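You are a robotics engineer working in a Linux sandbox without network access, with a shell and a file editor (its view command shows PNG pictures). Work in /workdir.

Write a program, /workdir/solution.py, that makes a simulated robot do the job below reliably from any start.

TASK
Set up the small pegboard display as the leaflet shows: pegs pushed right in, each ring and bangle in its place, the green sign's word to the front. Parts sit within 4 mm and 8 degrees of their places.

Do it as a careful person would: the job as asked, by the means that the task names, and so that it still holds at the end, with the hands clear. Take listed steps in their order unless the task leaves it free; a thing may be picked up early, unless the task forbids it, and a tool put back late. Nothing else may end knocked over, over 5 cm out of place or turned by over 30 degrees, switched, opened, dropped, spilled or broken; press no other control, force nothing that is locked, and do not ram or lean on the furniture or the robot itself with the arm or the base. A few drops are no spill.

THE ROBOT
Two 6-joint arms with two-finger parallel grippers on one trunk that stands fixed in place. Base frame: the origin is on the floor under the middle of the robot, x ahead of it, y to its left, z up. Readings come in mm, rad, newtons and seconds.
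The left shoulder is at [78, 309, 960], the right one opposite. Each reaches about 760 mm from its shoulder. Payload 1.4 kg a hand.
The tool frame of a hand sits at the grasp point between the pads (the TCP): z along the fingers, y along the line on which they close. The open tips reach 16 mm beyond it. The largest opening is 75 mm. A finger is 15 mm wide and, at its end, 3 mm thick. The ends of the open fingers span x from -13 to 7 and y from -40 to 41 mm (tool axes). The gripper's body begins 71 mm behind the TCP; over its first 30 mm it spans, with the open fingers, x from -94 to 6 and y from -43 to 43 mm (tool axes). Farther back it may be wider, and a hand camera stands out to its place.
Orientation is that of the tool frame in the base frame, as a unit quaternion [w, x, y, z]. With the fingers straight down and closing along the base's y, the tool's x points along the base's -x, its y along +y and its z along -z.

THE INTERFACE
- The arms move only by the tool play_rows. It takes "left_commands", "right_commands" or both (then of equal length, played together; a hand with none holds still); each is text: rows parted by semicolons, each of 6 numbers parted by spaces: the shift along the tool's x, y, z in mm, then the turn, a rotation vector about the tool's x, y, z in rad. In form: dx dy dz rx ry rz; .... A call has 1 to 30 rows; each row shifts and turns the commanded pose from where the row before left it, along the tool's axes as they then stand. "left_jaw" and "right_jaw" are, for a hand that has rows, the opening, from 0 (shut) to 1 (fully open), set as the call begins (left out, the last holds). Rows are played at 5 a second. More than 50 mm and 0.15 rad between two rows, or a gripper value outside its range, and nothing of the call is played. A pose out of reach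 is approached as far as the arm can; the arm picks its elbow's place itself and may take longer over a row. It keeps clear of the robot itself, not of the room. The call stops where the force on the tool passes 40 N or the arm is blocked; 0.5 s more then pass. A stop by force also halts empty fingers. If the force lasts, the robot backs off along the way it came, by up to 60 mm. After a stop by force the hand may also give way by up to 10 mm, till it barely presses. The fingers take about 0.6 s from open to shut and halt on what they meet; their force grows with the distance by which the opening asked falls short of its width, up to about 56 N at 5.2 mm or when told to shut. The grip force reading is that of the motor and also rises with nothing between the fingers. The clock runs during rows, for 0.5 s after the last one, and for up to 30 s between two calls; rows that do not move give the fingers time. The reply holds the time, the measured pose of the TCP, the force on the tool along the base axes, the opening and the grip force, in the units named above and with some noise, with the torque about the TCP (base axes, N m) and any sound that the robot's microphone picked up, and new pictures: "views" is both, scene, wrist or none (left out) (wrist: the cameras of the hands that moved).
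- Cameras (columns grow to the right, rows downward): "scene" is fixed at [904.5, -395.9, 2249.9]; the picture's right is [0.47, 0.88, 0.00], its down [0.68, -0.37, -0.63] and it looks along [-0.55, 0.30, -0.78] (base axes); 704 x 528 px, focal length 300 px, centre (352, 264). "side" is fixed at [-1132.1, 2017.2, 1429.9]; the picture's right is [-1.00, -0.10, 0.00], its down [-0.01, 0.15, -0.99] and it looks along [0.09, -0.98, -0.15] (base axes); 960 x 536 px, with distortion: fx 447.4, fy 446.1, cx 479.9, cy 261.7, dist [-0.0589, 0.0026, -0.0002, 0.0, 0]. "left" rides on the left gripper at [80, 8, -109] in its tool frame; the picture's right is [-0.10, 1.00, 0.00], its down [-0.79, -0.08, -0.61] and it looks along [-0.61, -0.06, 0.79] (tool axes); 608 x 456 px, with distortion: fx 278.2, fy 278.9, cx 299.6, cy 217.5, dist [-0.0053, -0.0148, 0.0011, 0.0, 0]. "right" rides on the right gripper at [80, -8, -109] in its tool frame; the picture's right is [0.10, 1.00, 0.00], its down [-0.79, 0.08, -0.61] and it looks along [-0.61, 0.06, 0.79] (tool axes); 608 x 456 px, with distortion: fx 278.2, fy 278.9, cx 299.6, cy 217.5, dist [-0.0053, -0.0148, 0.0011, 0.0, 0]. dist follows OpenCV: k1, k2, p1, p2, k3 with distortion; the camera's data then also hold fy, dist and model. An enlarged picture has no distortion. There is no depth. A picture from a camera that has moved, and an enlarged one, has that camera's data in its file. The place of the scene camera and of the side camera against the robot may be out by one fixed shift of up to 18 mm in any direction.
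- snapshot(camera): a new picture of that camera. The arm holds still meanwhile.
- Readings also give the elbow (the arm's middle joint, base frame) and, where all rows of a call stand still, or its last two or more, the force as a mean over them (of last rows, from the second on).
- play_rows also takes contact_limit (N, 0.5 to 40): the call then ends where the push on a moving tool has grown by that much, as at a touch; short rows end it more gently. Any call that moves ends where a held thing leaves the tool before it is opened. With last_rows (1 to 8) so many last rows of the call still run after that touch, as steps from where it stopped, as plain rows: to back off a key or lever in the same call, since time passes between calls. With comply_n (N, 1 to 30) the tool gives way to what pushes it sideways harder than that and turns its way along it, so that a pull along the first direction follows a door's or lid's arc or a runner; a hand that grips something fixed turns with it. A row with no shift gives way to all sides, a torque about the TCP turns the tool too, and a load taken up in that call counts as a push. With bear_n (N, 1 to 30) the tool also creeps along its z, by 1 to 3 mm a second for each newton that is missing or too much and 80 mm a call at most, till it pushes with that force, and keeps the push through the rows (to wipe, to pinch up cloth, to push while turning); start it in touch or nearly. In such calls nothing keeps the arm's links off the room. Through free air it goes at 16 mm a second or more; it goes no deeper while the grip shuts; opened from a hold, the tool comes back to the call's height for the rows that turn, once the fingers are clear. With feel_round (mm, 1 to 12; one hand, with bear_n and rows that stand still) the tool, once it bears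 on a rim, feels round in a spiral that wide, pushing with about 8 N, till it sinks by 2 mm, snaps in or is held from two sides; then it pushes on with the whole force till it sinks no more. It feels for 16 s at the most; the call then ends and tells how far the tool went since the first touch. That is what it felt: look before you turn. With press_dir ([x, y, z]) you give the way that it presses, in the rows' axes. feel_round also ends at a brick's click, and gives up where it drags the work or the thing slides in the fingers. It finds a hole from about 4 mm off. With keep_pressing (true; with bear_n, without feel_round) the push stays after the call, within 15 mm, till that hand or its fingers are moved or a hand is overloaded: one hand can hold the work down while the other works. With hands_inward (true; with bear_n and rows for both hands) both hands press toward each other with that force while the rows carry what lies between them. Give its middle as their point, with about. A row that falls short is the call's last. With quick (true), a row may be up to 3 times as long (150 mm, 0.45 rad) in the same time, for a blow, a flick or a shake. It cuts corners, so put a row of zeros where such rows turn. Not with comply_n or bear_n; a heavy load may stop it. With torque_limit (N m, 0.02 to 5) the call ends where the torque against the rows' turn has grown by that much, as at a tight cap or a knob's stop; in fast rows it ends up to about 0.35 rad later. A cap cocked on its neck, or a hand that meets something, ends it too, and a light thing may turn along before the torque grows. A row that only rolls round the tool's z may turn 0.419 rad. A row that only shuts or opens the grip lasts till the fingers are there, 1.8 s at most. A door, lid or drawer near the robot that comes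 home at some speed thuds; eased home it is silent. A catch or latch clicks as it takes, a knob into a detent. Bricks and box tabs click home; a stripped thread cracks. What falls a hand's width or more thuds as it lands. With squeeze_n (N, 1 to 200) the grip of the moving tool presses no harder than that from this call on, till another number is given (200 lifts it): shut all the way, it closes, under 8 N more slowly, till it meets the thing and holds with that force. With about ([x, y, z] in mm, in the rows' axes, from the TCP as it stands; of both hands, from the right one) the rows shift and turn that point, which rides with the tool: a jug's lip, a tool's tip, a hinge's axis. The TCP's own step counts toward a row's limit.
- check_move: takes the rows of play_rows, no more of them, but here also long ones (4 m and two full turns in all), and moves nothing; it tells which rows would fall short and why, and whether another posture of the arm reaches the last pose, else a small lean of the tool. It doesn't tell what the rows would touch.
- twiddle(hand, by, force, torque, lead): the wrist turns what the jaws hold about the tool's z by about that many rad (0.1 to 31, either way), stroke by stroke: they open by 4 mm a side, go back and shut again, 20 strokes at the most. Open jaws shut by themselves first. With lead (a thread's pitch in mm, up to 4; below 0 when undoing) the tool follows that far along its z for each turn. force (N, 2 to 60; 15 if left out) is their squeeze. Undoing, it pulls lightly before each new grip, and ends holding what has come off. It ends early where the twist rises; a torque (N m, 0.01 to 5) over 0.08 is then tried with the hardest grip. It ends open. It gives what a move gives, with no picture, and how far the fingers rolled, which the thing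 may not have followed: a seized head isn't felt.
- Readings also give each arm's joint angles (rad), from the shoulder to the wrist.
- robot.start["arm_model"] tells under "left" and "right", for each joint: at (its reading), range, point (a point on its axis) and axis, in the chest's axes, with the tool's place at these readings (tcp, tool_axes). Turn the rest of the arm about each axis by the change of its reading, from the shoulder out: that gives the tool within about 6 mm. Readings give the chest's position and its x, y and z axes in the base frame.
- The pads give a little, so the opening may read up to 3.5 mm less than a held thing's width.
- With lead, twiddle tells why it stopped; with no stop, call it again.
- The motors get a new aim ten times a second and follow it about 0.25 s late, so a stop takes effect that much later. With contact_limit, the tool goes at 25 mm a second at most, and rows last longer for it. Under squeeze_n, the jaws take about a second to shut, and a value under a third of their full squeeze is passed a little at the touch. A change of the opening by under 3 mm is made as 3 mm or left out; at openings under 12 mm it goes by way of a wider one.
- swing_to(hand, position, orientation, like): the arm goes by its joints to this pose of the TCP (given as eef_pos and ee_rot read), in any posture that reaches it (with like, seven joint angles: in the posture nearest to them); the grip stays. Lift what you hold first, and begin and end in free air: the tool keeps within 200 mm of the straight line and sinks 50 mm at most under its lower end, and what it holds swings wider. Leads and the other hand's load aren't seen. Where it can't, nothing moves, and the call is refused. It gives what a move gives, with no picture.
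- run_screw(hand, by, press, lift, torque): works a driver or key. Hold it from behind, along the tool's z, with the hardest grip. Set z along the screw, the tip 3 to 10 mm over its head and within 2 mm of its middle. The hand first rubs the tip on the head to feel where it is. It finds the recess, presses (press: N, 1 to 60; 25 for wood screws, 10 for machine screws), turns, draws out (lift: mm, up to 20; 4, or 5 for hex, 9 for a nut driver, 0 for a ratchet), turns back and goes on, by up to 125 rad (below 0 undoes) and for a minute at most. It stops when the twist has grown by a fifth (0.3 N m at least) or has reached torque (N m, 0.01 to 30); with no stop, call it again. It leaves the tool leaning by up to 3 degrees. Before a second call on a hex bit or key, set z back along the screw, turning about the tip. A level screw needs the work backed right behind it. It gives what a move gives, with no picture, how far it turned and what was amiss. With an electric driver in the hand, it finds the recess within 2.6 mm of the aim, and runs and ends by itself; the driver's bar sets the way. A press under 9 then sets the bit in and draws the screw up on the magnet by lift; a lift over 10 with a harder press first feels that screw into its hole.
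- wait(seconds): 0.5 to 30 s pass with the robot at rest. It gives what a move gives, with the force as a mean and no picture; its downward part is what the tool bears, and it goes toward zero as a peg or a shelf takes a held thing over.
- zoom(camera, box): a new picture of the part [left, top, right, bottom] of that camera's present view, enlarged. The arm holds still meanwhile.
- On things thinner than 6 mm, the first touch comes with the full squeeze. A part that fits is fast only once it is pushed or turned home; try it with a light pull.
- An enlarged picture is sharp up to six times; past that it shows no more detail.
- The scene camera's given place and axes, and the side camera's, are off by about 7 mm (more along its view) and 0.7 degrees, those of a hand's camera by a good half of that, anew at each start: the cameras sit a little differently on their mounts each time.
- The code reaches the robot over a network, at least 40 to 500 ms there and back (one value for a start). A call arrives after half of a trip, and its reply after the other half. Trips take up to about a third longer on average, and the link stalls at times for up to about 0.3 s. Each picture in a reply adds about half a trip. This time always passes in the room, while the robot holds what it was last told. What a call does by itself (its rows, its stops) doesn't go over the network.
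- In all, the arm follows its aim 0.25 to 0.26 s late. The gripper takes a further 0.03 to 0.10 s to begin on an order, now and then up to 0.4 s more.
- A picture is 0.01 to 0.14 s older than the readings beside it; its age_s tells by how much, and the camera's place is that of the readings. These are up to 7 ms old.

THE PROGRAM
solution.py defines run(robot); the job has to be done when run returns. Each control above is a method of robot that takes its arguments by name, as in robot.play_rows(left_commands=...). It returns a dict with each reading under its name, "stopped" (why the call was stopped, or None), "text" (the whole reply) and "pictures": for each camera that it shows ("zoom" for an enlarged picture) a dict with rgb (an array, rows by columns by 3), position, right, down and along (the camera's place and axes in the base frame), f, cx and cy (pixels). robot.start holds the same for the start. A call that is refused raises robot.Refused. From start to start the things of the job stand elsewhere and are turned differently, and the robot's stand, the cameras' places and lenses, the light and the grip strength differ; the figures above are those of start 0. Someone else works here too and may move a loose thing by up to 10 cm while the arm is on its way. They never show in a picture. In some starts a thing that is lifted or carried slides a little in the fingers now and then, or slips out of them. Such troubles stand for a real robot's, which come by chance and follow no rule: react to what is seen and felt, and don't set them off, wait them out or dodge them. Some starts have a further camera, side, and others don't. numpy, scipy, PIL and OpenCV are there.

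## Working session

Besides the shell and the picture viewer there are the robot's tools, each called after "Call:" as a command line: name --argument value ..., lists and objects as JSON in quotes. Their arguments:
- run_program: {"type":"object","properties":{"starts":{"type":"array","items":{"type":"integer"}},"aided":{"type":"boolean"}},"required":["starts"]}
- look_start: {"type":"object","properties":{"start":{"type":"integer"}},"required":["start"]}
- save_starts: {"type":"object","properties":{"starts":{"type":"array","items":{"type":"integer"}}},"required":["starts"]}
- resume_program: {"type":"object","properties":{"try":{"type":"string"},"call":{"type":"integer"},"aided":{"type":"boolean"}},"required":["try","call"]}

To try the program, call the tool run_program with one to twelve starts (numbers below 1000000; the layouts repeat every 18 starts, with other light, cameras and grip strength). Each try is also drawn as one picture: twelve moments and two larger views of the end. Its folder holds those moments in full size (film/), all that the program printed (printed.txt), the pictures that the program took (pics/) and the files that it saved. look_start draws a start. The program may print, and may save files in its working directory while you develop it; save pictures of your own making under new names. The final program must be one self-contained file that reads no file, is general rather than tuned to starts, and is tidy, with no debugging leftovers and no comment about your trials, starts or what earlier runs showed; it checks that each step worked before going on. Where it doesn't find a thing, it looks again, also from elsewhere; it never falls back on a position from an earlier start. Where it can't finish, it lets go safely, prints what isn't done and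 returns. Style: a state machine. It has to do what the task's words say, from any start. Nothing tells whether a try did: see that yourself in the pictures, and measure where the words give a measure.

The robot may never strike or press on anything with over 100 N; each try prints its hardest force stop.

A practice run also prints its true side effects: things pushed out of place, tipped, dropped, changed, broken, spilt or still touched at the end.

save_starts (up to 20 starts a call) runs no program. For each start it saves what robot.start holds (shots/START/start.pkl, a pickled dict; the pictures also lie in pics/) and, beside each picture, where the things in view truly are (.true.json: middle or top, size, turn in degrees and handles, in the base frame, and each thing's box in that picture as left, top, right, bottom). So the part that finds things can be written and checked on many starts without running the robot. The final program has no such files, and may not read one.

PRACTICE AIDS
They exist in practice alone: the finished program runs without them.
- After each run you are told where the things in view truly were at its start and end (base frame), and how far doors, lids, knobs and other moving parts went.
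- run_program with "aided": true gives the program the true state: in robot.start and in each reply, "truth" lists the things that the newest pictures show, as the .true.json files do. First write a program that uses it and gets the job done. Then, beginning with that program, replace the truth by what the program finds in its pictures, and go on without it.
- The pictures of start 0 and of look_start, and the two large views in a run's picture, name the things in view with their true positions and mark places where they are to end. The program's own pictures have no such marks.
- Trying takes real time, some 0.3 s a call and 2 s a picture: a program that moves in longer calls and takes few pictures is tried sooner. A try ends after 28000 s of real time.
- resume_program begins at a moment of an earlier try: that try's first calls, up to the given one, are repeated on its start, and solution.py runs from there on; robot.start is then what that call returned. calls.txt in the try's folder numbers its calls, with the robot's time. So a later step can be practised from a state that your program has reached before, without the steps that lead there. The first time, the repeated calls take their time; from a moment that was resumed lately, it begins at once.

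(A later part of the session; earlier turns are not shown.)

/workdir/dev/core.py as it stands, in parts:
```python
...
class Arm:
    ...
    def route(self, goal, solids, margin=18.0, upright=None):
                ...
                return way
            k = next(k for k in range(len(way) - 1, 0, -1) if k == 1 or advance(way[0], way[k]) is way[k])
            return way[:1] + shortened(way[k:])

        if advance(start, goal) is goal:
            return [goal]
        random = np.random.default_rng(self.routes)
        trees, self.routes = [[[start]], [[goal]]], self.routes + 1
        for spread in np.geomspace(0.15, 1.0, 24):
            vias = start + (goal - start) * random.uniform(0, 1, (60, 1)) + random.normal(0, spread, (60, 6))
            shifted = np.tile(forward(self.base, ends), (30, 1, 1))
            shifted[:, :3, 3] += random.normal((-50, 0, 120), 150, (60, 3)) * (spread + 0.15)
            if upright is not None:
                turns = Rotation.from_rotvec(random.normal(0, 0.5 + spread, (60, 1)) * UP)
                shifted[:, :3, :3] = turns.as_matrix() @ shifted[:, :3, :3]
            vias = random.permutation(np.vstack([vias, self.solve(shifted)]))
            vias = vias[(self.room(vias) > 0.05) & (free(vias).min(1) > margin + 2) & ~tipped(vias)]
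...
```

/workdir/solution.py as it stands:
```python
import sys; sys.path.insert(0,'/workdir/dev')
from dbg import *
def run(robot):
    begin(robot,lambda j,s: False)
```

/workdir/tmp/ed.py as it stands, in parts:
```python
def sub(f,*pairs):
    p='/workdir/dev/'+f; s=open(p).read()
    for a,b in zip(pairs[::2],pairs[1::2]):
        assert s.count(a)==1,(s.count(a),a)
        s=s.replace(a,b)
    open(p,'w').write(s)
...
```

```bash
cd /workdir/tmp; cat > e1.py <<'EOF'
from ed import *
sub('core.py','np.geomspace(0.15, 1.0, 24)','np.minimum(np.geomspace(0.15, 7.0, 48), 1)')
EOF
python e1.py; export OMP_NUM_THREADS=1 OPENBLAS_NUM_THREADS=1; (nohup python dry.py 18 19 20 21 22 23 24 25 26 > d1.txt 2>&1 &) ; (nohup python dry.py 27 30 29 31 32 33 34 35 48 > d2.txt 2>&1 &); cat ../dev/cal.py ../dev/see.py
```

```text
from core import *
#BEGIN


# ---------------------------------------------------------------- pictures

class View:
    """A picture of a hand camera with the arm's state at that moment."""

    def __init__(self, arm, picture):
        self.arm, self.read, self.way, self.gap = arm, arm.read, arm.way, arm.gap
        self.effort = arm.effort(arm.read)
        self.rgb = np.ascontiguousarray(picture["rgb"][..., :3])
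        self.size = np.array(self.rgb.shape[1::-1])
        self.f = np.array([picture["f"], picture.get("fy", picture["f"])])
        self.centre = np.array([picture["cx"], picture["cy"]])
        self.dist = np.array(picture.get("dist", np.zeros(5)), float)
        self.wobble, self.blurs = np.zeros(6), {}
        self.place()
        self.open = self.free()

    def blurred(self, sigma):
        sigma = max(round(sigma * 2) / 2, 0.5)
        if sigma not in self.blurs:
            self.blurs = {sigma: cv2.GaussianBlur(self.rgb.astype(np.float32), (0, 0), sigma)}
        return self.blurs[sigma]

    def place(self):
        self.q = self.read + self.arm.error(self.read, self.way, self.effort) + self.wobble
        self.tool = forward(self.arm.base, self.q)
        self.pose = self.tool @ self.arm.mount
        self.eye = self.pose[:3, 3]

    def corrected(self, by):
        self.pose = by @ self.pose
        self.eye = self.pose[:3, 3]
        return self

    def project(self, points):
        """Pixels of points in the base frame; points behind the camera land far outside."""
        local = (np.asarray(points) - self.eye) @ self.pose[:3, :3]
        x = local[..., :2] / np.maximum(local[..., 2:], 1e-3)
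        r = np.minimum((x ** 2).sum(-1, keepdims=True), 2.5)
        k1, k2, p1, p2, _ = self.dist
        cross = 2 * x[..., :1] * x[..., 1:]
        x = x * (1 + k1 * r + k2 * r * r) + cross * [p1, p2] + (r + 2 * np.minimum(x * x, 2.5)) * [p2, p1]
        return x * self.f + self.centre

    def normalised(self, pixels):
        K = np.array([[self.f[0], 0, self.centre[0]], [0, self.f[1], self.centre[1]], [0, 0, 1]])
        return cv2.undistortPoints(np.reshape(pixels, (-1, 1, 2)).astype(float), K, self.dist)[:, 0]

    def rays(self, pixels):
        return unit(np.c_[self.normalised(pixels), np.ones(len(pixels))] @ self.pose[:3, :3].T)

    def on_plane(self, pixels, z):
        rays = self.rays(pixels)
        return self.eye + rays * ((z - self.eye[2]) / np.minimum(rays[:, 2], -1e-3))[:, None]

    def free(self, margin=(3, 1.5, 3)):
        """Mask of the pixels that the own gripper leaves free, with a margin (mm) along the tool's axes."""
        mask = np.full(self.rgb.shape[:2], 255, np.uint8)
        half = self.gap / 2
        tip = [(6, 0, 16), (6, 3.5, 16), (-7, 0, 16), (-7, 3.5, 16)]
        neck = [(6, 0, -10), (6, 8, -10), (-21, 0, -10), (-21, 6, -10)]
        waist = [(6, 0, -34), (6, 14, -34), (-40, 0, -34), (-40, 10, -34)]
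        root = [(6, 0, -52), (6, 22, -52), (-63, 0, -52), (-63, 18, -52), (6, 28, -71), (-94, 0, -60), (-94, 28, -71)]
        solids = [[(x, s * (half + y), z) for x, y, z in part] for s in (-1, 1)
                  for part in (tip + neck, neck + waist, waist + root)]
        solids.append([(x, y, z) for x in (6, -94) for y in (-half - 28, half + 28) for z in (-61, -78)])
        solids.append([(x, y, z) for x in (6, -94) for y in (-45, 45) for z in (-71, -105)])
        solids.append([(x, y, z) for x in (-12, -94) for y in (-34, 34) for z in (-91, -150)])
        for solid in solids:
            points = apply(self.tool, (np.array(solid)[:, None] + CORNERS * margin).reshape(-1, 3))
            hull = cv2.convexHull(np.clip(self.project(points), -2e4, 2e4).round().astype(np.int32))
            cv2.fillConvexPoly(mask, hull, 0)
        return mask

    def sample(self, image, points, border=0):
        """Values of an image of this view at a grid of points in the base frame."""
        pixels = np.clip(self.project(points), -1e4, 1e4).astype(np.float32)
        return cv2.remap(image, pixels[..., 0], pixels[..., 1], cv2.INTER_LINEAR, borderValue=border)


def ground(x0, x1, y0, y1, step, z):
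    x, y = np.meshgrid(np.arange(x0, x1, step), np.arange(y0, y1, step), indexing="ij")
    return np.stack([x, y, np.full(x.shape, float(z))], -1)


# ---------------------------------------------------------------- self-calibration

def features(view):
    """SIFT points of the picture as it looks from straight above: normalised pixels, descriptors, places."""
    grey, free = cv2.cvtColor(view.rgb, cv2.COLOR_RGB2GRAY), view.free(9.0)
    sift, found = cv2.SIFT_create(contrastThreshold=0.015, enable_precise_upscale=True), []
    for x, y in ((x, y) for x in (100, 600) for y in (-700, -350, 0, 350)):
        grid = ground(x - 32, x + 532, y - 32, y + 382, 1.0, TABLE + 15)
        steep = (view.eye[2] - TABLE) / np.linalg.norm(grid - view.eye, axis=-1) > 0.42
        mask = cv2.erode((view.sample(free, grid) > 250) * steep * np.uint8(255), np.ones((9, 9), np.uint8))
        mask = np.pad(mask[32:-32, 32:-32], 32)
        if mask.any():
            keys, descriptors = sift.detectAndCompute(view.sample(grey, grid), mask)
            found += [(k.response, grid[0, 0] + [k.pt[1], k.pt[0], 0], descriptors[n]) for n, k in enumerate(keys)]
    found = sorted(found, key=lambda f: -f[0])[:1500]
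    places, descriptors = np.reshape([f[1] for f in found], (-1, 3)), np.reshape([f[2] for f in found], (-1, 128))
    local = apply(inv(view.pose), places)
    return local[:, :2] / local[:, 2:], np.sqrt(descriptors / descriptors.sum(1, keepdims=True)), places


def directions(view, x):
    return unit(np.c_[x, np.ones(len(x))] @ view.pose[:3, :3].T)


def match(views, found, gate):
    """Pairs (view, point, view, point) that look alike and whose rays pass within the gate (rad)."""
    pairs = []
    for i, a in enumerate(views):
        for j, b in enumerate(views[:i]):
            if min(len(found[i][0]), len(found[j][0])) < 2:
                continue
            ra, rb = directions(a, found[i][0]), directions(b, found[j][0])
            plane = unit(np.cross(a.eye - b.eye, ra))
            likeness = np.where(np.abs(plane @ rb.T) < gate, found[i][1] @ found[j][1].T, 0)
            best, rows = likeness.argmax(1), np.arange(len(ra))
            first, mutual = likeness[rows, best], likeness.argmax(0)[best] == rows
            likeness[rows, best] = 0
            good = mutual & (first > 0.9) & (1 - first < 0.55 * (1 - likeness.max(1)))
            good &= np.linalg.norm(found[i][2] - found[j][2][best], axis=1) < 250
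            pairs += [(i, k, j, best[k]) for k in rows[good]]
    return pairs


def chains(pairs):
    """Joins pairs into tracks over several views."""
    track_of = {}
    for i, k, j, m in pairs:
        a, b = track_of.setdefault((i, k), {(i, k)}), track_of.setdefault((j, m), {(j, m)})
        if a is not b and not {v for v, _ in a} & {v for v, _ in b}:
            a |= b
            track_of.update({member: a for member in b})
    return [sorted(t) for t in {id(t): t for t in track_of.values()}.values() if len(t) > 1]


USUAL_PLAY = 0.002
USUAL_FLEX = np.array([0.8, 0.85, 0.4, 3.0, 3.5, 3.0]) / 1000
SPREAD = np.r_[[0.05] * 6, [0.0005] * 6, np.array([0.1, 0.2, 0.3, 0.7, 0.7, 0.7]) / 1000,
               [3.0, 3.0, 5.0], [0.006] * 3, [4.0] * 3, [0.006] * 2]
WOBBLE = 0.001


def adjust(views, found, tracks, scales, state):
    """Bundle adjustment of both arms' joint errors and camera mounts; returns the points and their misfit."""
    arms = list(state)
    point = np.array([n for n, track in enumerate(tracks) for _ in track])
    seen_by = np.array([i for track in tracks for i, _ in track])
    x = np.array([found[i][0][k] for track in tracks for i, k in track])
    size = len(SPREAD) * len(arms)
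    prior = 1 / np.r_[np.tile(SPREAD, len(arms)), np.full(6 * len(views), WOBBLE)] ** 2

    def total(values):
        out = np.zeros((len(tracks),) + values.shape[1:])
        np.add.at(out, point, values)
        return out

    weight = np.ones(len(x))
    for scale in scales:
        poses = np.array([v.pose for v in views])[seen_by]
        R, eye = poses[:, :3, :3], poses[:, :3, 3]
        ray = unit(np.einsum("nij,nj->ni", R, np.c_[x, np.ones(len(x))]))
        across = (np.eye(3) - ray[:, :, None] * ray[:, None, :]) * weight[:, None, None]
        pull = np.diag([0, 0, 1e-5])
        points = np.linalg.solve(total(across) + pull + 1e-9 * np.eye(3),
                                 total(across @ eye[..., None]) + pull @ [[0], [0], [TABLE]])[..., 0]
        arm = points[point] - eye
        local = np.einsum("nji,nj->ni", R, arm)
        depth = np.maximum(local[:, 2], 50)
        misfit = 278 * (x - local[:, :2] / depth[:, None])
        lens = np.concatenate([np.broadcast_to(np.eye(2), (len(x), 2, 2)), -(local[:, :2] / depth[:, None])[..., None]], 2)
        by_point = 278 / depth[:, None, None] * lens @ R.transpose(0, 2, 1)
        by_view = np.concatenate([-by_point, np.cross(by_point, arm[:, None])], 2)
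        sound = (local[:, 2] > 80) & (np.abs(points[point, 2] - TABLE - 120) < 150 + 3 * scale)
        weight = sound / (1 + (misfit ** 2).sum(1) / scale ** 2) ** 2 + 1e-6
        w = (weight * sound / max(0.5, 0.4 * scale) ** 2)[:, None, None]
        own = np.linalg.inv(total(w * by_point.transpose(0, 2, 1) @ by_point) + 1e-6 * np.eye(3))
        mixed = np.zeros((len(tracks), len(views), 6, 3))
        mixed[point, seen_by] = w * by_view.transpose(0, 2, 1) @ by_point
        mixed = mixed.reshape(len(tracks), -1, 3)
        reduced = mixed @ own
        H = -np.tensordot(reduced, mixed, ([0, 2], [0, 2]))
        g = -np.einsum("nij,nj->i", reduced, total((w * by_point * misfit[..., None]).sum(1)))
        A = np.zeros((6 * len(views), len(prior)))
        for i, view in enumerate(views):
            mine, rows = seen_by == i, slice(6 * i, 6 * i + 6)
            H[rows, rows] += np.einsum("nki,nkj->ij", w[mine] * by_view[mine], by_view[mine])
            g[rows] += np.einsum("nki,nk->i", w[mine] * by_view[mine], misfit[mine])
            J, first = jacobian(view.arm.base, view.q, view.eye), arms.index(view.arm) * len(SPREAD)
            tilt = np.vstack([np.cross(np.eye(3)[:2], view.eye - view.arm.base[:3, 3]).T, np.eye(3, 2)])
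            side, torque = view.arm.strain(view.read, view.way, view.effort)
            A[rows, first:first + len(SPREAD)] = np.c_[J, J * side, J * torque,
                                                       np.kron(np.eye(2), view.pose[:3, :3]), np.eye(6, 3), tilt]
            A[rows, size + 6 * i:size + 6 * i + 6] = J
        values = np.concatenate([state[a][0] for a in arms] + [v.wobble for v in views])
        values += np.linalg.solve(A.T @ H @ A + np.diag(prior), A.T @ g - prior * values)
        for a, new in zip(arms, np.split(values[:size], len(arms))):
            state[a][0] = new
            a.offset, a.play, a.flex = new[:6], USUAL_PLAY + new[6:12], USUAL_FLEX + new[12:18]
            a.mount = state[a][1] @ pose(rot(new[21:24]), new[18:21])
            a.base = a.stand @ pose(rot(np.r_[new[27:], 0]), new[24:27])
        for view, wobble in zip(views, values[size:].reshape(-1, 6)):
            view.wobble = wobble
            view.place()
    good = sound & (np.linalg.norm(misfit, axis=1) < 1.5)
    return points[total(good * 1.0) >= 3], np.bincount(seen_by[good], minlength=len(views))


def calibrate(views):
    """Finds the arms' true kinematics from the survey; returns the points seen and the support of each view."""
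    state = {v.arm: [np.zeros(len(SPREAD)), v.arm.mount] for v in views}
    found = [features(v) for v in views]
    pairs = match(views, found, 0.3)
    pairs = pairs[::len(pairs) // 4000 + 1]
    adjust(views, found, [[p[:2], p[2:]] for p in pairs], (60, 40, 25, 15, 10, 6, 4, 3, 2, 2), state)
    return adjust(views, found, chains(match(views, found, 0.012)), (4, 3, 2, 1.5, 1.2, 1, 1, 1), state)
from cal import *
#BEGIN


# ---------------------------------------------------------------- shapes of the parts

def circle(centre, u, v, radius, n):
    """Points and tangents of a circle in the plane of the unit vectors u and v."""
    a = (np.arange(n) + 0.5)[:, None] * 2 * np.pi / n
    return centre + radius * (np.cos(a) * u + np.sin(a) * v), np.cos(a) * v - np.sin(a) * u


class Block:
    """A box about its middle, less some boxes (middle, half size) and bores (middle, axis, radius, half length)."""

    def __init__(self, size, cuts=(), bores=(), spacing=4.0):
        self.half, self.bores = np.array(size) / 2, bores
        self.cuts = [(np.array(c, float), np.array(h, float)) for c, h in cuts]
        points, tangents = [], []
        for middle, half in [(np.zeros(3), self.half)] + self.cuts:
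            low, high = np.maximum(middle - half, -self.half), np.minimum(middle + half, self.half)
            for k, (along, u, v) in enumerate(np.roll(np.eye(3), -k, 0) for k in range(3)):
                n = max(3, int((high - low)[k] / spacing))
                line = (low[k] + (high - low)[k] * (np.arange(n) + 0.5) / n)[:, None] * along
                for corner in (a * u + b * v for a in (low, high) for b in (low, high)):
                    around = sum(self.inside(line + corner + 0.2 * (a * u + b * v)) * 1 for a in (-1, 1) for b in (-1, 1))
                    points.append((line + corner)[around % 2 == 1])
                    tangents.append(np.tile(along, (len(points[-1]), 1)))
        for middle, axis, radius, length in bores:
            along, u, v = np.roll(np.eye(3), -axis, 0)
            for end in (-1, 1):
                if abs(middle[axis] + end * length) >= self.half[axis]:
                    centre = np.array(middle) * (1 - along) + end * along * self.half
                    for found, part in zip((points, tangents), circle(centre, u, v, radius, 12 + int(radius))):
                        found.append(part)
        self.points, self.tangents = np.vstack(points), np.vstack(tangents)

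    def inside(self, p):
        solid = np.all(np.abs(p) < self.half, -1)
        for middle, half in self.cuts:
            solid &= np.any(np.abs(p - middle) > half, -1)
        candidates = p[solid]
        kept = np.ones(len(candidates), bool)
        for middle, axis, radius, length in self.bores:
            d = (candidates - middle) ** 2
            kept &= (d[:, axis] > length ** 2) | (d.sum(1) - d[:, axis] > radius ** 2)
        solid[solid] = kept
        return solid

    def edges(self, eye):
        return self.points, self.tangents, np.ones(len(self.points), bool)


class Turned:
    """A body turned about z, from its outline of (radius, z) with z rising; it may have a bore."""

    def __init__(self, outline, bore=0.0, creases=()):
        self.r, self.z = np.array(outline, float).T
        self.bore, self.half = bore, np.array([self.r.max(), self.r.max(), self.z.max()])
        rims = list(outline) + ([(bore, self.z[0]), (bore, self.z[-1])] if bore else [])
        circles = [circle([0, 0, z], np.eye(3)[0], np.eye(3)[1], r, min(int(4 + 4 * r), 28 + int(r))) for r, z in rims]
        self.points, self.tangents = (np.vstack(part) for part in zip(*circles))
        self.sharp = np.concatenate([[k in creases or k >= len(outline)] * len(c[0]) for k, c in enumerate(circles)])

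    def inside(self, p):
        r = np.hypot(p[..., 0], p[..., 1])
        return (r < np.interp(p[..., 2], self.z, self.r, 0, 0)) & (r > self.bore)

    def edges(self, eye):
        z = np.arange(self.z[0] + 0.4, self.z[-1], 1.5)
        r = np.interp(z, self.z, self.r)
        slope = (np.interp(z + 0.05, self.z, self.r) - r) / 0.05
        c = (r - slope * (z - eye[2])) / max(np.hypot(eye[0], eye[1]), 1e-6)
        z, r, slope, c = (np.tile(v[np.abs(c) < 1], 2) for v in (z, r, slope, c))
        a = np.arctan2(eye[1], eye[0]) + np.arccos(c) * np.repeat([-1, 1], len(c) // 2)
        points = np.c_[r * np.cos(a), r * np.sin(a), z]
        tangents = unit(np.c_[slope * np.cos(a), slope * np.sin(a), np.ones(len(a))])
        return np.vstack([self.points, points]), np.vstack([self.tangents, tangents]), np.r_[self.sharp, z > 1e9]


HOLES = {(row, column): np.array([0.0, 90.0 - 45 * column, 82.5 - 45 * row]) for row in range(4) for column in range(5)}
FOOT = Block((125, 300, 34), [((8.25, 0, 17), (9.4, 130.7, 28))], spacing=5.0)
BOARD = Block((18, 260, 235), bores=[(h, 0, 5.0, 10) for h in HOLES.values()], spacing=4.0)
SHELF = Block((50, 140, 17), [((0, y, -8.5), (30, 7.7, 7)) for y in (-45, 45)],
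              [((0, y, 8.5), 2, 15.8, 4) for y in (-36, 36)], 3.0)
SIGN = Block((31.5, 140, 44.6), [((0, 0, -22.3), (9.8, 80, 14))], spacing=3.0)
PEG = Turned([(6.3, -39), (9, -36), (9, -32), (7, -30.2), (7, 21.3), (4.9, 21.5), (4.9, 37.4), (3.6, 38.8)], 0, (0, 1, 2))
CONE = Turned([(12.5, -24), (13.9, -22.6), (13.9, -13.5), (4.35, 22), (1.2, 24)], 0, (0,))
RING = Turned([(10.6, -4.5), (11.4, -2.2), (11.4, 2.2), (10.6, 4.5)], 9.0, (3, 0))
RINGED = Turned([(12.5, -24), (13.9, -22.6), (13.9, -13.5), (8.8, 5.4), (10.6, 5.5), (11.4, 7.8), (11.4, 12.2), (10.6, 14.5),
                 (9, 14.55), (6.35, 14.6), (4.35, 22), (1.2, 24)], 0, (0, 4, 7, 8))
BANGLE = Turned([(34.45, -8), (36.15, -4.3), (37.25, -1.2), (37.25, 1.2), (36.15, 4.3), (34.45, 8)], 31.65, (0, 5))


# ---------------------------------------------------------------- fitting a shape to pictures

def tint(rgb):
    """Brightness, redness and blueness, as logarithms."""
    r, g, b = np.moveaxis(np.log(np.asarray(rgb, np.float32) + 8), -1, 0)
    return np.stack([(r + g + b) / 3, r - g, b - g], -1)


# Hue and its tolerance in degrees, least and greatest saturation, against the grey of the mat.
COLOURS = {"foot": (-58, 14, 0.36, 0.8), "board": (-60, 22, 0.09, 0.27), "peg": (-51, 9, 0.36, 0.85),
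           "pine": (-63, 12, 0.25, 0.7), "shelf": (-39, 12, 0.2, 0.55), "cone": (146, 18, 0.22, 2.0),
           "gold": (-62, 14, 0.15, 0.8), "orange": (-61, 12, 0.55, 3.0), "pink": (22, 16, 0.25, 3.0),
           "purple": (58, 16, 0.3, 3.0), "teal": (-175, 16, 0.3, 3.0), "green": (-148, 18, 0.15, 2.0)}


def likeness(tints, colour):
    """How well tints match a colour, from 0 to 1; None stands for any colour."""
    if colour is None:
        return np.ones(tints.shape[:-1])
    hue, tolerance, least, most = COLOURS[colour]
    off = wrap(np.arctan2(tints[..., 2], tints[..., 1]) - np.radians(hue)) / np.radians(tolerance)
    saturation = np.maximum(np.hypot(tints[..., 1], tints[..., 2]), 1e-3)
    return 1 / (1 + off ** 4) / (1 + (least / saturation) ** 8) / (1 + (saturation / most) ** 8)


def balance(views):
    """Takes each camera's grey from the mat."""
    grid = ground(220, 700, -350, 250, 6, TABLE)
    for arm in {v.arm for v in views}:
        tints = np.vstack([tint(v.sample(v.rgb, grid))[v.sample(v.open, grid) > 250] for v in views if v.arm is arm])
        bins, counts = np.unique((tints[:, 1:] / 0.04).round(), axis=0, return_counts=True)
        arm.grey = np.median(tints[np.abs(tints[:, 1:] - 0.04 * bins[counts.argmax()]).max(1) < 0.06], 0)


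def hidden(eye, points, boxes):
    return np.any([box.hides(eye, points) for box in boxes] + [np.zeros(len(points), bool)], 0)


def outline(shape, T, view, boxes):
    """Visible edge points of a shape: places, pixels, normals in the picture, and whether they bound the shape."""
    eye = apply(inv(T), view.eye)
    points, tangents, sharp = shape.edges(eye)
    world = apply(T, points)
    pixels = view.project(world)
    keep = np.all((pixels > 3) & (pixels < view.size - 4), 1) & ~hidden(view.eye, world, boxes)
    keep[keep] = view.open[tuple(pixels[keep].astype(int).T[::-1])] > 0
    back = unit(eye - points)
    keep &= np.linalg.norm(np.cross(back, tangents), axis=1) > 0.25
    points, tangents, sharp, back = points[keep], tangents[keep], sharp[keep], back[keep]
    across = unit(np.cross(back, tangents))
    steps = np.geomspace(0.4, 2 * shape.half.max(), 16)[:, None, None]
    front = np.array([shape.inside(points + s * 0.2 * across + steps * back).any(0) for s in (-1, 1)])
    behind = np.array([shape.inside(points + s * 0.2 * across - np.r_[0 * steps[:1], steps] * back).any(0) for s in (-1, 1)])
    body = front | behind
    bound = body[0] != body[1]
    keep = bound | (sharp & ~front.all(0) & body[0])
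    across *= np.where(body[1] & bound, -1, 1)[:, None]
    points, across, tangents = points[keep], across[keep], tangents[keep]
    pixels = view.project(apply(T, points))
    along = unit(view.project(apply(T, points + 0.1 * tangents)) - pixels)
    normals = along[:, ::-1] * [1, -1]
    normals *= np.sign((normals * (view.project(apply(T, points + 0.1 * across)) - pixels)).sum(1))[:, None]
    return points, pixels, normals, bound[keep]


def edge_candidates(view, colour, pixels, normals, bound, reach):
    """The edges on each normal within the reach: offsets (px), strengths, and how well they suit the colour."""
    step = max(0.7, reach / 28)
    s = np.arange(-int(reach / step) - 4, int(reach / step) + 5) * step
    image = view.blurred(step * 0.7)
    lines = 0
    for side in (-1.2 * step, 0, 1.2 * step):
        at = ((pixels + side * normals[:, ::-1] * [1, -1])[:, None] + s[:, None] * normals[:, None]).astype(np.float32)
        lines = lines + cv2.remap(image, at[..., 0], at[..., 1], cv2.INTER_LINEAR, borderMode=cv2.BORDER_REPLICATE) / 3
    change = np.linalg.norm(lines[:, 2:] - lines[:, :-2], axis=-1)
    tints = tint(lines) - view.arm.grey
    like = likeness(tints, colour)
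    if colour == "board":
        # In strong light the board looks white.
        like = np.maximum(like, 0.7 * (((tints[..., 0] > 0.33) & (np.abs(tints[..., 1:]).max(-1) < 0.1)) | (lines.min(-1) > 215)))
    peak, before, after = change[:, 3:-3], change[:, 2:-4], change[:, 4:-2]
    offsets = s[4:-4] + step * 0.5 * (before - after) / np.minimum(before + after - 2 * peak, -1e-6) * (peak >= before) * (peak > after)
    inner, outer = np.maximum(like[:, :-8], like[:, 2:-6]), like[:, 8:]
    if colour == "cone":
        # The glossy cone mirrors the room along its outline and shows its own colour only farther in.
        deep = (0.6 * pixels + 0.4 * pixels.mean(0))[None].astype(np.float32)
        deep = tint(cv2.remap(image, deep[..., 0], deep[..., 1], cv2.INTER_LINEAR)) - view.arm.grey
        inner = np.maximum(inner, 0.8 * np.percentile(likeness(deep, colour), 75))
    belongs = np.where(bound[:, None], 0.3 * inner + 0.7 * np.clip(inner - outer, 0, 1), 0.6 * np.maximum(inner, outer))
    contrast = peak / (lines[:, 4:-4].mean(-1) + 40)
    return offsets, contrast ** 2 / (contrast ** 2 + 0.07 ** 2) * (peak >= before) * (peak > after), belongs + 0.03


class Fit:
    """A fitted pose, how many points of its outline were in view, and the shares of them that the pictures bear out:
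    by an edge of the thing's colour (support), and by any edge at all."""

    def __init__(self, T, seen, support, edges):
        self.pose, self.seen, self.support, self.edges = T, seen, support, edges
        self.merit = max(0.4 * support + 0.6 * edges, 0.75 * support)


def fit(shape, colour, start, views, freedom, reach=6.0, boxes=(), frame=None, blind=False):
    """Moves a shape from its starting pose until its edges lie on those of the pictures; a blind fit takes any edge.

    freedom: standard deviations (mm, degrees) of the pose along and about the axes of the frame.
    A seventh unknown lets the whole outline swell or shrink, as bright parts of a picture spill over dark ones."""
    frame = start if frame is None else frame
    prior = np.diag(1 / np.r_[freedom[:3], np.radians(freedom[3:]), 0.4] ** 2)
    axes, T, total = frame[:3, :3], start, np.zeros(6)
    for search in (reach, reach / 2, min(reach / 4, 1.5), 0.0):
        pivot = apply(T @ inv(start), frame[:3, 3])
        rows, candidates = [], []
        for view in views:
            points, pixels, normals, bound = outline(shape, T, view, boxes)
            if len(points) < 5:
                continue
            world = apply(T, points)
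            slope = np.stack([((view.project(world + 0.1 * a) - pixels) * normals).sum(1) / 0.1 for a in np.eye(3)], 1)
            scale = np.median(np.linalg.norm(slope, axis=1))
            grain = max(0.8, 0.14 * scale)
            wide = max(search * scale, 4 * grain)
            offsets, edge, belongs = edge_candidates(view, colour, pixels, normals, bound, wide)
            plain, suited = edge * np.where(bound, 0.33, 0.6)[:, None], edge * belongs
            best = np.argsort(-(plain if blind else suited + 0.01 * edge), 1)[:, :5]
            rows.append(np.c_[slope @ axes, np.cross(world - pivot, slope) @ axes, bound] / grain)
            candidates.append([np.take_along_axis(values, best, 1) for values in (offsets / grain, plain, suited)]
                              + [np.full((len(points), 1), wide / grain)])
        if not rows:
            return Fit(start, 0, 0.0, 0.0)
        J = np.vstack(rows)
        offsets, plain, suited, wide = (np.vstack(part) for part in zip(*candidates))
        step = np.zeros(7)
        for narrow in np.geomspace(0.5, 0.18, 10):
            sigma = np.maximum(wide * narrow, 0.9)
            weight = (plain if blind else suited) * np.exp(-0.5 * ((offsets - (J @ step)[:, None]) / sigma) ** 2)
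            share = weight / (weight.sum(1, keepdims=True) + 0.12)
            w = share.sum(1) / sigma[:, 0] ** 2 / 4
            aim = (share * offsets).sum(1) / (share.sum(1) + 1e-9)
            step = np.linalg.solve(J.T @ (J * w[:, None]) + prior, J.T @ (w * aim) - prior @ np.r_[total, 0])
        total += step[:6]
        T = pose(rot(axes @ step[3:6]), pivot + axes @ step[:3]) @ pose(p=-pivot) @ T
    near = np.abs(offsets - (J @ step)[:, None]) < 2
    return Fit(T, len(J), *(float(np.mean((strength * near).max(1) > 0.2)) for strength in (suited, plain)))


def careful_fit(shape, colour, start, views, freedom, reach, boxes, frame, variants):
    """A fit that, unless it is beyond doubt, is weighed against blind ones and against those from varied poses."""
    def fitted(T, search, blind=False):
        return fit(shape, colour, T, views, freedom, search, boxes, T @ inv(start) @ frame, blind)

    def worth(f):
        moves = np.linalg.norm(f.pose[:3, 3] - start[:3, 3])
        return f.merit + 0.03 * (f is first) - 0.03 * min(moves / reach, 2) - (f.seen < 0.6 * first.seen)

    first = fitted(start, reach)
    if first.merit > 0.93 or not first.seen:
        return first
    rivals = [first, fitted(start, 2.0, True), fitted(first.pose, 1.0, True), fitted(start, reach, True)]
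    best = max(rivals, key=worth)
    if best.merit < 0.93:
        rivals += [fitted(T, 4.0, first.support < 0.6) for T in variants(best)]
    return max(rivals, key=worth)
```

```bash
cd /workdir; cat dev/find.py; cat tmp/build.py; cat tmp/full.sh
```

```text
from see import *
#BEGIN


# ---------------------------------------------------------------- finding the parts

FLAT = np.eye(4)
# Shape, colour, and the ways it may lie, the usual one first: turn about y, height, period of the turn about z.
KINDS = {"foot": (FOOT, "foot", [(0, 17.0, 360)]),
         "board": (BOARD, "board", [(0, 125.0, 180)]),
         "shelf": (SHELF, "shelf", [(0, 8.5, 180), (180, 8.5, 180), (90, 25.0, 360)]),
         "sign": (SIGN, "green", [(0, 22.3, 180), (90, 15.8, 360), (180, 22.3, 180)]),
         "peg": (PEG, "peg", [(90, 19.0, 360), (92, 7.8, 360)]),
         "cone": (CONE, "cone", [(0, 24.0, 0), (105, 9.9, 360), (96, 12.4, 360)]),
         "ring": (RING, "gold", [(0, 4.5, 0), (90, 11.4, 180)])}
KINDS.update({colour: (BANGLE, colour, [(0, 8.0, 0)]) for colour in ("orange", "teal", "pink", "purple")})
COUNTS = {"peg": 6, "cone": 2, "ring": 2}
BENCH = (160, 860, -480, 520)
CELL = 2.0


def votes(picture, grid, views, boxes=(), steep=2):
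    """Mean, over the views that see them, of a picture's values at the points of a grid."""
    total, weights = 0.0, 0.0
    for view in views:
        weight = (view.sample(view.open, grid) > 250) * np.abs(unit(grid - view.eye)[..., 2]) ** steep
        if len(boxes):
            weight[weight > 0] *= ~hidden(view.eye, grid[weight > 0], boxes)
        if weight.any():
            total, weights = total + weight * view.sample(picture(view), grid), weights + weight
    return (total / (weights + 0.012 * len(views)) + 0 * grid[..., 0]).astype(np.float32)


def coloured(colour):
    return lambda view: likeness(tint(view.blurred(0.5)) - view.arm.grey, colour).astype(np.float32)


def holed(view):
    """Dark spots on the board's colour."""
    image = view.blurred(1.0)
    closed = cv2.morphologyEx(image, cv2.MORPH_CLOSE, np.ones((17, 17), np.uint8))
    around = cv2.erode(likeness(tint(closed) - view.arm.grey, "board"), np.ones((9, 9), np.uint8))
    return (np.clip((tint(closed) - tint(image))[..., 0] / 0.3, 0, 1) * around).astype(np.float32)


def stencil(shape, T):
    """Weights that score a shape's outline from above: positive on it, negative round it."""
    n = int((np.linalg.norm(shape.half) + 10) / CELL)
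    grid = ground(-n * CELL, n * CELL + 1, -n * CELL, n * CELL + 1, CELL, 0)
    body = np.any([shape.inside(apply(inv(T), grid + z * UP)) for z in (-0.7 * shape.half.min(), 0, 3)], 0)
    away = cv2.distanceTransform(np.uint8(~body), cv2.DIST_L2, 3) * CELL
    rim = (away > 2.5) & (away < 9)
    return (body / body.sum() - rim / rim.sum()).astype(np.float32)


def peaks(scores, poses, grid, count, half):
    """The best poses by a stack of score maps, one map for each orientation."""
    best, which, found = scores.max(0), scores.argmax(0), []
    for _ in range(count):
        at = np.unravel_index(best.argmax(), best.shape)
        found.append((float(best[at]), moved(poses[which[at]], grid[at] * [1, 1, 0])))
        best[Box(found[-1][1], half).distance(grid + found[-1][1][2, 3] * UP) < 12] = -1
    return found


def guesses(kind, way, views, area, count, boxes=()):
    """Rough poses, with their scores, of things of a kind that lie in one of its ways within an area of the bench."""
    shape, colour, ways = KINDS[kind]
    (tilt, height, period), grid = ways[way], ground(*area, CELL, 0)
    poses = [shift(z=TABLE + height) @ turn("z", yaw) @ turn("y", tilt) for yaw in np.arange(-period / 2, period / 2 + 1e-6, 4)]
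    if kind == "board":
        maps = [votes(holed, grid + (TABLE + height + z) * UP, views, boxes, 0) for z in {hole[2] for hole in HOLES.values()}]
        vote = sum(cv2.GaussianBlur(cv2.dilate(m, np.ones((3, 3))), (0, 0), 2) for m in maps) / len(maps)
        steps = [[(T[:3, :3] @ HOLES[0, column])[:2] / CELL for column in range(5)] for T in poses]
        scores = [sum(np.roll(vote, step.round().astype(int), (0, 1)) for step in row) / 5 for row in steps]
    else:
        level = 1.3 * height if way else height + {"foot": 12, "sign": 16, "cone": -18}.get(kind, 1)
        vote = votes(coloured(colour), grid + (TABLE + level) * UP, views, boxes)
        scores = [cv2.filter2D(vote, -1, stencil(shape, pose(T[:3, :3])), borderType=cv2.BORDER_CONSTANT) for T in poses]
    taken = np.any([box.distance(grid + (TABLE + 12) * UP) < 6 + shape.half.min() for box in boxes], 0)
    return peaks(np.array(scores) - taken, poses, grid, count, shape.half)


def resting_play(kind, T, reach, level=True):
    """How freely a thing on the bench may shift and turn in a fit, and the frame for that."""
    lift, lean = (1.0, 0.5) if level else (8.0, 2.0)
    if kind == "board":
        return [reach, reach, max(lift, 2), lean, 5.0, 5.0], T
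    return [reach, reach, lift, lean, lean, 5.0], pose(p=T[:3, 3])


def refine(kind, T, views, boxes=(), reach=6.0, level=True):
    """Fits a thing that lies on the bench, from a rough pose."""
    play, frame = resting_play(kind, T, reach, level)
    return fit(*KINDS[kind][:2], T, views, play, reach, boxes, frame)


def find(kind, views, area=BENCH, count=1, boxes=(), level=True, way=0):
    """Fits of the things of a kind that the views show in an area, the most trustworthy first."""
    shape, fits = KINDS[kind][0], []
    for score, T in guesses(kind, way, views, area, count + 6, boxes):
        if score < 0.2 or len(fits) > count + 1 - sum(f.support > 0.8 for f in fits) // count:
            break
        starts = [T]
        if KINDS[kind][2][way][2] == 360:
            starts.append(moved(turn("z", 180) @ pose(T[:3, :3]), T[:3, 3]))
        if kind in ("sign", "shelf"):
            starts += [S @ shift(y=y) for S in starts for y in (-10, 10)]
        if kind == "board":
            T = T @ shift(x=9 * np.sign(sum(T[:3, 0] @ (T[:3, 3] - v.eye) for v in views)))
            starts = [T @ shift(y=y) @ turn("y", lean) for y in (-45, 0, 45) for lean in (-3, 3)]
        best = max((refine(kind, S, views, boxes, 6.0 if level else 10.0, level) for S in starts), key=lambda f: f.support)
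        best.score = score
        if not level or abs(best.pose[2, 3] - T[2, 3]) < 6:
            fits.append(best)
    fits.sort(key=lambda f: -f.support - f.score)
    return [f for n, f in enumerate(fits)
            if all(np.linalg.norm(f.pose[:3, 3] - g.pose[:3, 3]) > shape.half.min() + 8 for g in fits[:n])]


def lined_up(fits, views, boxes):
    """The pegs lie side by side in their cradle: the best fit tells where to look for the rest, and those count most."""
    row = [refine("peg", f.pose @ shift(y=36.3 * k), views, boxes) for f in fits[:1] for k in range(-5, 6)]
    strays = [f for f in fits if all(np.linalg.norm((f.pose - g.pose)[:3, 3]) > 15 for g in row)]
    return sorted(row + strays, key=lambda f: 0.2 * (f in strays) - f.support)


def reframe(M, views):
    """Moves the whole calibrated frame."""
    for arm in {v.arm for v in views}:
        arm.base = M @ arm.base
    for view in views:
        view.place()


def lettering(T, side, views, boxes):
    """Contrast of the print on one face of the sign; an unseen face gets a value between blank and printed."""
    y, z = np.meshgrid(np.arange(-58.0, 59), np.arange(-9.0, 13))
    face = apply(T, np.stack([0 * y + side * SIGN.half[0], y, z], -1))
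    total, weights = 0.027 * 0.005, 0.005
    for view in views:
        back = view.eye - face.mean((0, 1))
        detail = side * (back @ T[:3, 0]) / (back @ back) * view.f[0]
        seen = (view.sample(view.open, face) > 250) & ~hidden(view.eye, face.reshape(-1, 3), boxes).reshape(y.shape)
        if detail > 0.1 and seen.mean() > 0.6:
            light = tint(view.sample(view.rgb, face))[..., 0]
            marks = cv2.GaussianBlur(light - cv2.blur(light, (15, 1)), (0, 0), 1.3)
            total, weights = total + detail ** 2 * marks[seen].std(), weights + detail ** 2
    return total / weights


def level_by(things):
    """The move of the frame that puts fitted things (kind, pose) at their heights over a level bench."""
    points = np.array([T[:3, 3] for _, T in things])
    middle = points.mean(0)
    rows = np.c_[np.ones(len(points)), points[:, 1] - middle[1], middle[0] - points[:, 0]]
    short = TABLE + np.array([KINDS[kind][2][0][1] for kind, _ in things]) - points[:, 2]
    rise, *tilt = least_squares(lambda x: rows @ x - short, np.zeros(3), loss="cauchy", f_scale=0.7).x
    return pose(rot(np.r_[tilt, 0]), middle + rise * UP) @ pose(p=-middle)


def inventory(views):
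    """Levels the calibrated frame and finds the kit: a list of (kind, pose)."""
    feet = find("foot", views, level=False)
    if not feet:
        return []
    F = feet[0].pose
    reframe(shift(*F[:2, 3], TABLE + 17) @ turn("z", yaw_of(F)) @ inv(F), views)
    things, boxes = [], []
    for kind in KINDS:
        fits = find(kind, views, BENCH, COUNTS.get(kind, 1), boxes)
        for found in (lined_up(fits, views, boxes) if kind == "peg" else fits)[:COUNTS.get(kind, 1)]:
            if found.support > 0.45:
                things.append((kind, found.pose))
                boxes += [Box(found.pose, KINDS[kind][0].half)] * (kind in ("foot", "board"))

    def refined(level):
        return [(kind, refine(kind, T, views, boxes * (kind not in ("foot", "board")), 3.0, level).pose) for kind, T in things]

    M = level_by([thing for thing in refined(False) if thing[0] != "board"])
    reframe(M, views)
    things, boxes = [(kind, M @ T) for kind, T in things], [Box(M @ box.pose, box.half) for box in boxes]
    return [(kind, faced(T, views, boxes) if kind == "sign" else T) for kind, T in refined(True)]


def faced(T, views, boxes):
    """The pose of the sign, turned so that its word is on the front face."""
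    return T @ turn("z", 180) if lettering(T, 1, views, boxes) > lettering(T, -1, views, boxes) else T


def matted(view):
    tints = tint(view.blurred(1.0)) - view.arm.grey
    return np.float32((np.hypot(tints[..., 1], tints[..., 2]) < 0.075) & (tints[..., 0] < 0.22))
import re,sys
head='''"""Sets up the pegboard display as the leaflet shows.

Both hand cameras first survey the bench. From these pictures the program finds the arms' true kinematics and all
parts of the kit. A state machine then takes the parts through the leaflet's steps. Each part is looked at before it
is taken, in the hand, over its place and after it has been let go; what is amiss is searched for or done again.
"""
from collections import Counter
from contextlib import suppress
from enum import Enum, auto
from itertools import product

'''
parts=[open('/workdir/dev/core.py').read().rstrip()+'\n']
for m in ('cal','see','find','plan','act','job'):
    parts.append(open('/workdir/dev/%s.py'%m).read().split('#BEGIN\n',1)[1].rstrip()+'\n')
open(sys.argv[1] if len(sys.argv)>1 else '/workdir/solution.py','w').write(head+''.join(parts))
#!/bin/bash
# usage: full.sh 'stop expression'
cat > /workdir/solution.py <<EOT
import sys; sys.path.insert(0,'/workdir/dev')
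from dbg import *
def run(robot):
    begin(robot,lambda j,s: $1)
EOT
```

```bash
cd /workdir/tmp; python build.py /workdir/tmp/built.py; cat > lint.py <<'EOF'
import ast,re,sys,collections
src=open(sys.argv[1]).read(); t=ast.parse(src)
words=collections.Counter(re.findall(r'[A-Za-z_]\w*',src))
for n in ast.walk(t):
    if isinstance(n,(ast.FunctionDef,ast.ClassDef)) and words[n.name]<2 and not n.name.startswith('__') and words[n.name.upper()]<1: print('unused def',n.name)
    if isinstance(n,ast.FunctionDef):
        st={x.id for x in ast.walk(n) if isinstance(x,ast.Name) and isinstance(x.ctx,ast.Store)}|{a.arg for a in n.args.args}
        ld={x.id for x in ast.walk(n) if isinstance(x,ast.Name) and isinstance(x.ctx,ast.Load)}
        u=st-ld-{'_','self'}
        if u: print('unused local',n.name,u)
for n in t.body:
    if isinstance(n,ast.Assign):
        for x in ast.walk(n):
            if isinstance(x,ast.Name) and isinstance(x.ctx,ast.Store) and words[x.id]<2: print('unused const',x.id)
attrs_s=collections.Counter(); attrs_l=collections.Counter()
for x in ast.walk(t):
    if isinstance(x,ast.Attribute): (attrs_s if isinstance(x.ctx,ast.Store) else attrs_l)[x.attr]+=1
print('unused attrs',[a for a in attrs_s if not attrs_l[a]])
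L=src.split('\n'); print(len(L),'lines; >130:',[(i+1,len(l)) for i,l in enumerate(L) if len(l)>130]); print('>120:',sum(len(l)>120 for l in L))
import builtins
defined=set(dir(builtins))
for x in ast.walk(t):
    if isinstance(x,ast.Name) and isinstance(x.ctx,ast.Store): defined.add(x.id)
    if isinstance(x,(ast.FunctionDef,ast.ClassDef)): defined.add(x.name)
    if isinstance(x,ast.arg): defined.add(x.arg)
    if isinstance(x,ast.alias): defined.add((x.asname or x.name))
    if isinstance(x,ast.ExceptHandler) and x.name: defined.add(x.name)
print('undefined',{x.id for x in ast.walk(t) if isinstance(x,ast.Name)}-defined)
EOF
python lint.py built.py; cat d1.txt d2.txt
```

```text
unused def angle_between
unused def on_plane
unused local edges {'eye'}
unused attrs []
3250 lines; >130: [(1038, 136), (1533, 132), (1834, 137), (1878, 132), (2231, 131)]
>120: 58
undefined set()
```

```bash
cd /workdir/tmp; grep -n "angle_between\|on_plane" ../dev/*.py *.py | grep -v built | cut -c1-120 | head; awk 'length>120{print FILENAME":"FNR": "length}' ../dev/{core,cal,see,find,plan,act,job}.py | wc -l; awk 'length>124{print FILENAME":"FNR": "$0}' ../dev/{core,cal,see,find,plan,act,job}.py | sed 's/..\/dev\///'
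```

```text
../dev/cal.py:56:    def on_plane(self, pixels, z):
../dev/core.py:63:def angle_between(a, b):
c5.py:14:        out.append((f.merit,np.linalg.norm(f.pose[:3,3]-T[:3,3]),angle_between(f.pose[:3,2],T[:3,2])))
det2.py:14:            if k in('foot','peg') and angle_between(T[:3,2 if k=='peg' else 0],true_pose(c[np.argmin(d)])[:3,
solution_065.py:73:def angle_between(a, b):
solution_065.py:668:    def on_plane(self, pixels, z):
58
core.py:370:         own = np.linalg.norm(centres[..., len(LINKS):, None, :] - centres[..., None, :2, :], axis=-1) - balls[:, 3:] - radii[:2]
see.py:90: RINGED = Turned([(12.5, -24), (13.9, -22.6), (13.9, -13.5), (8.8, 5.4), (10.6, 5.5), (11.4, 7.8), (11.4, 12.2), (10.6, 14.5),
see.py:147:     behind = np.array([shape.inside(points + s * 0.2 * across - np.r_[0 * steps[:1], steps] * back).any(0) for s in (-1, 1)])
see.py:174:         like = np.maximum(like, 0.7 * (((tints[..., 0] > 0.33) & (np.abs(tints[..., 1:]).max(-1) < 0.1)) | (lines.min(-1) > 215)))
see.py:176:     offsets = s[4:-4] + step * 0.5 * (before - after) / np.minimum(before + after - 2 * peak, -1e-6) * (peak >= before) * (peak > after)
find.py:70:     poses = [shift(z=TABLE + height) @ turn("z", yaw) @ turn("y", tilt) for yaw in np.arange(-period / 2, period / 2 + 1e-6, 4)]
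find.py:72:         maps = [votes(holed, grid + (TABLE + height + z) * UP, views, boxes, 0) for z in {hole[2] for hole in HOLES.values()}]
find.py:178:         return [(kind, refine(kind, T, views, boxes * (kind not in ("foot", "board")), 3.0, level).pose) for kind, T in things]
plan.py:197:     return turn("z", heading) @ shift(-19 - tips[:, 0].max(), -tips[:, 1].mean(), -17.8 - tips[:, 2].min()) @ hand(0, pitch, roll)
plan.py:209:        for x, width in ((-31.8, 61.4), (40.1, 44.8)) for y in (0, -50, 50, -95, 95) for h in (-90, 90) for p in (15, 30, 45)],
plan.py:226:     + [Grip(shift(z=-34.5) @ turn("y", a) @ shift(z=-8), 30, 18, abs(a + 22) / 50, picks=False) for a in (-10, -21, -32, -43, -54)],
plan.py:227:     "cone": [Grip(pinch((0, 0, -14.5), 0, p, 4.5), 40, 28, abs(abs(p) - 36) / 100) for p in (-41, -39, -36, -30, -20, 15, 30, 44)]
plan.py:243:              for a, width in ((90, 44.6), (180, 31.5), (270, 44.6)) for y in (-50, 50) for h in (-90, 90) for p in (0, 20, 40)],
plan.py:244:     "shelf": [Grip(turn("y", 180) @ g.pose, g.opening, g.width, g.cost, places=False) if g.picks else g for g in GRIPS["shelf"]],
plan.py:527:             spots, costs = spots + passing, np.r_[costs, np.minimum(relays + 4 + staleness(passing), picks + 9 + detour(passing, costs))]
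plan.py:571:         cost = np.where(free > 9, 40 / np.maximum(free, 1) + ahead + np.linalg.norm(grid - thing.pose[:3, 3], axis=1) / 500, np.inf)
plan.py:667:             total += BOTHER.get(thing.kind, 1.2) * np.clip((taking(bench, arms, F, thing, gone) - 1.5) / (SHUT_IN - 1.5), 0, 1)
act.py:12: HELD_PLAY = {"peg": (1.2, 0.6, 1.2, 2.5, 5, 0.1), "bangle": (2, 0.8, 2, 4, 2.5, 1.5), "cone": (1.2, 0.6, 1.2, 0.6, 0.8, 0.6)}
act.py:141:     cost = np.sum((back - unit(np.array(direction, float))) ** 2, 1) * 8 + np.log(away / distance) ** 2 * 6 + 0.1 * np.abs(q[:, 5])
act.py:208:     return place @ pose(p=np.add(vertex, shift_by)) @ turn("x", about_x) @ turn("y", about_y) @ pose(p=-vertex) @ inv(thing.local)
act.py:312:             wiggle(arm, tip(), at(start), at(end), place()[:3, :2].T, 3.3 + 0.3 * attempt + stalls, 0.9 * (attempt + stalls))
act.py:351:         if all(arm.settle(moved(goal, height * UP), middle, 0.8, 30.0, np.diag([1, 1, 0.6]), tries) > limit for _ in range(2)):
job.py:274:         """Brings the other hand's camera to face the board or the sign at T, which an arm's own camera sees only edge-on."""
job.py:349:         while self.corners and np.all(np.abs(spot_gap(here, self.corners[0])) < np.array([5, 7, 2]) * (1 + self.slides / 10)):
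job.py:735:         self.missing = next((t for t in bench.riders(thing)[1:] if thing.carrier is None and not track(bench, t, views)), None)
```

```bash
cd /workdir/tmp; awk 'length>120 && length<=124{print FILENAME":"FNR": "$0}' ../dev/{core,cal,see,find,plan,act,job}.py | sed 's/..\/dev\///'
```

```text
core.py:69:     return np.linalg.norm((A - B)[:3, 3]) > distance or np.linalg.norm(log(A[:3, :3].T @ B[:3, :3])) > np.radians(degrees)
core.py:168:     (-3, 12, 4), (2, 12, 4), (-8, 3, 5), (1, 3, 5), (-14, -9, 6), (0, -9, 6), (-22, -22, 7), (-2, -22, 7), (-33, -30, 9),
core.py:371:         robot = [table, least_distance(centres[..., 4:, :], radii[4:] + 14 * (radii[4:] > 35), TRUNK), own.min((-1, -2))]
core.py:576:             ways = unit(np.array([UP, -T[:3, 2], UP - T[:3, 2], (-1, 0, 0), (-1, 0, 1), (0, 1, 1), (0, -1, 1), (1, 0, 1)]))
cal.py:178:         lens = np.concatenate([np.broadcast_to(np.eye(2), (len(x), 2, 2)), -(local[:, :2] / depth[:, None])[..., None]], 2)
see.py:26:                     around = sum(self.inside(line + corner + 0.2 * (a * u + b * v)) * 1 for a in (-1, 1) for b in (-1, 1))
see.py:87: PEG = Turned([(6.3, -39), (9, -36), (9, -32), (7, -30.2), (7, 21.3), (4.9, 21.5), (4.9, 37.4), (3.6, 38.8)], 0, (0, 1, 2))
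find.py:79:         scores = [cv2.filter2D(vote, -1, stencil(shape, pose(T[:3, :3])), borderType=cv2.BORDER_CONSTANT) for T in poses]
find.py:112:         best = max((refine(kind, S, views, boxes, 6.0 if level else 10.0, level) for S in starts), key=lambda f: f.support)
find.py:122:     """The pegs lie side by side in their cradle: the best fit tells where to look for the rest, and those count most."""
plan.py:60:         return Grip(inv(self.local) @ turn("x", grip.cant), grip.opening, grip.width, places=grip.places, cant=grip.cant)
plan.py:105:         side = self.away[cell[..., 0], cell[..., 1]] * np.sin(self.slope) + (points[..., 2] - TABLE) * np.cos(self.slope)
plan.py:158:         return [PLATFORM] + [s for t in self.things if t not in without and t.shape.half.max() > size for s in t.screens()]
plan.py:195:     """The tool pose, in a cone's frame, with the tips of the shut fingers in front of its base and just over the shelf."""
plan.py:245:     "cone": [Grip(shift(z=-16) @ hand(0, p) @ shift(z=-10), 40, 27.5, places=False) for p in (-69, -63, -57, 64, 70, 76)],
plan.py:410:     """The best way for the other hand to take a thing by the second grip: cost, the giver's posture, the thing's like."""
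plan.py:425:         cost = 0.15 / np.maximum(room, 1e-3) + 8 / apart + (tools[:, 2, 3] - 860) / 300 + np.abs(tools[:, 0, 3] - 380) / 300
plan.py:515:             rests = Station([s.poses for s in stations], stations[0].way, costs=np.repeat(costs, len(stations[0].poses)))
plan.py:543:         misses = sum(np.all(np.abs(tools - T)[..., :3, :] < [0.45, 0.45, 0.45, 20], (-1, -2)) for T in self.thing.missed)
plan.py:598:     return np.stack([c, -s, o, x, s, c, o, y, o, o, o + 1, o + TABLE + 17, o, o, o, o + 1], -1).reshape(a.shape + (4, 4))
plan.py:659:             station, solids = destination(thing, dict(display(bench, S))[thing], S @ SEAT), later(bench, [S], thing, loose)
plan.py:744:     goals = np.array([(x, y, a * lead.sign) for x in np.arange(476, 680, 8.0) for y in start[1] + np.arange(-135, 136, 15.0)
act.py:61:         fairly well when slid along, a cone may stand on the rim of its recess, and holes are found only from close by."""
act.py:223:     for step in ((8, 3, 10), (9, 3, 7), (11, 3, 4), (13, 3, 2), (14, 3, 0), (15, 2, 0), (17, 1, 0), (22, 0, 0), (30, 0, 0)):
job.py:78:         """Whether a peg stands proud, or a cone is due to be pushed back from where it has crept on the sloping shelf."""
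job.py:127:         self.corners, self.course, self.aside, self.prepared, self.inspected, self.slides = None, [], None, False, False, 0
job.py:223:             shows = (track if hover else sight)(self.bench, thing, [picture(viewer, around(thing, 40 if hover else 15))])
job.py:263:         """Brings the camera of an empty hand to see a point from about a direction, or else another; returns that arm."""
job.py:286:         """Measures a thing near its place and the thing that it goes on, both in one picture; tells whether it shows."""
job.py:356:         blocking = [s for s in self.steps[1:] if len(self.course) > 2 and gaps(s.thing.solids())[0] < (4 if s.picks else 8)]
job.py:418:         bench, thing, plan = self.bench, self.step.thing, self.transfer(min(self.troubles[self.step] / 2 + detours / 3, 1))
job.py:598:             arm.settle(moved(goal.place @ inv(sign.local), UP), sign.local[:3, 3], 0.7, 40.0, axes * [[0.3], [1], [0.3]], 6)
job.py:629:         step.allowance = np.clip(step.allowance - 0.6 * (inv(step.host.pose) @ step.thing.pose - step.local)[:3, 3], -3, 3)
```

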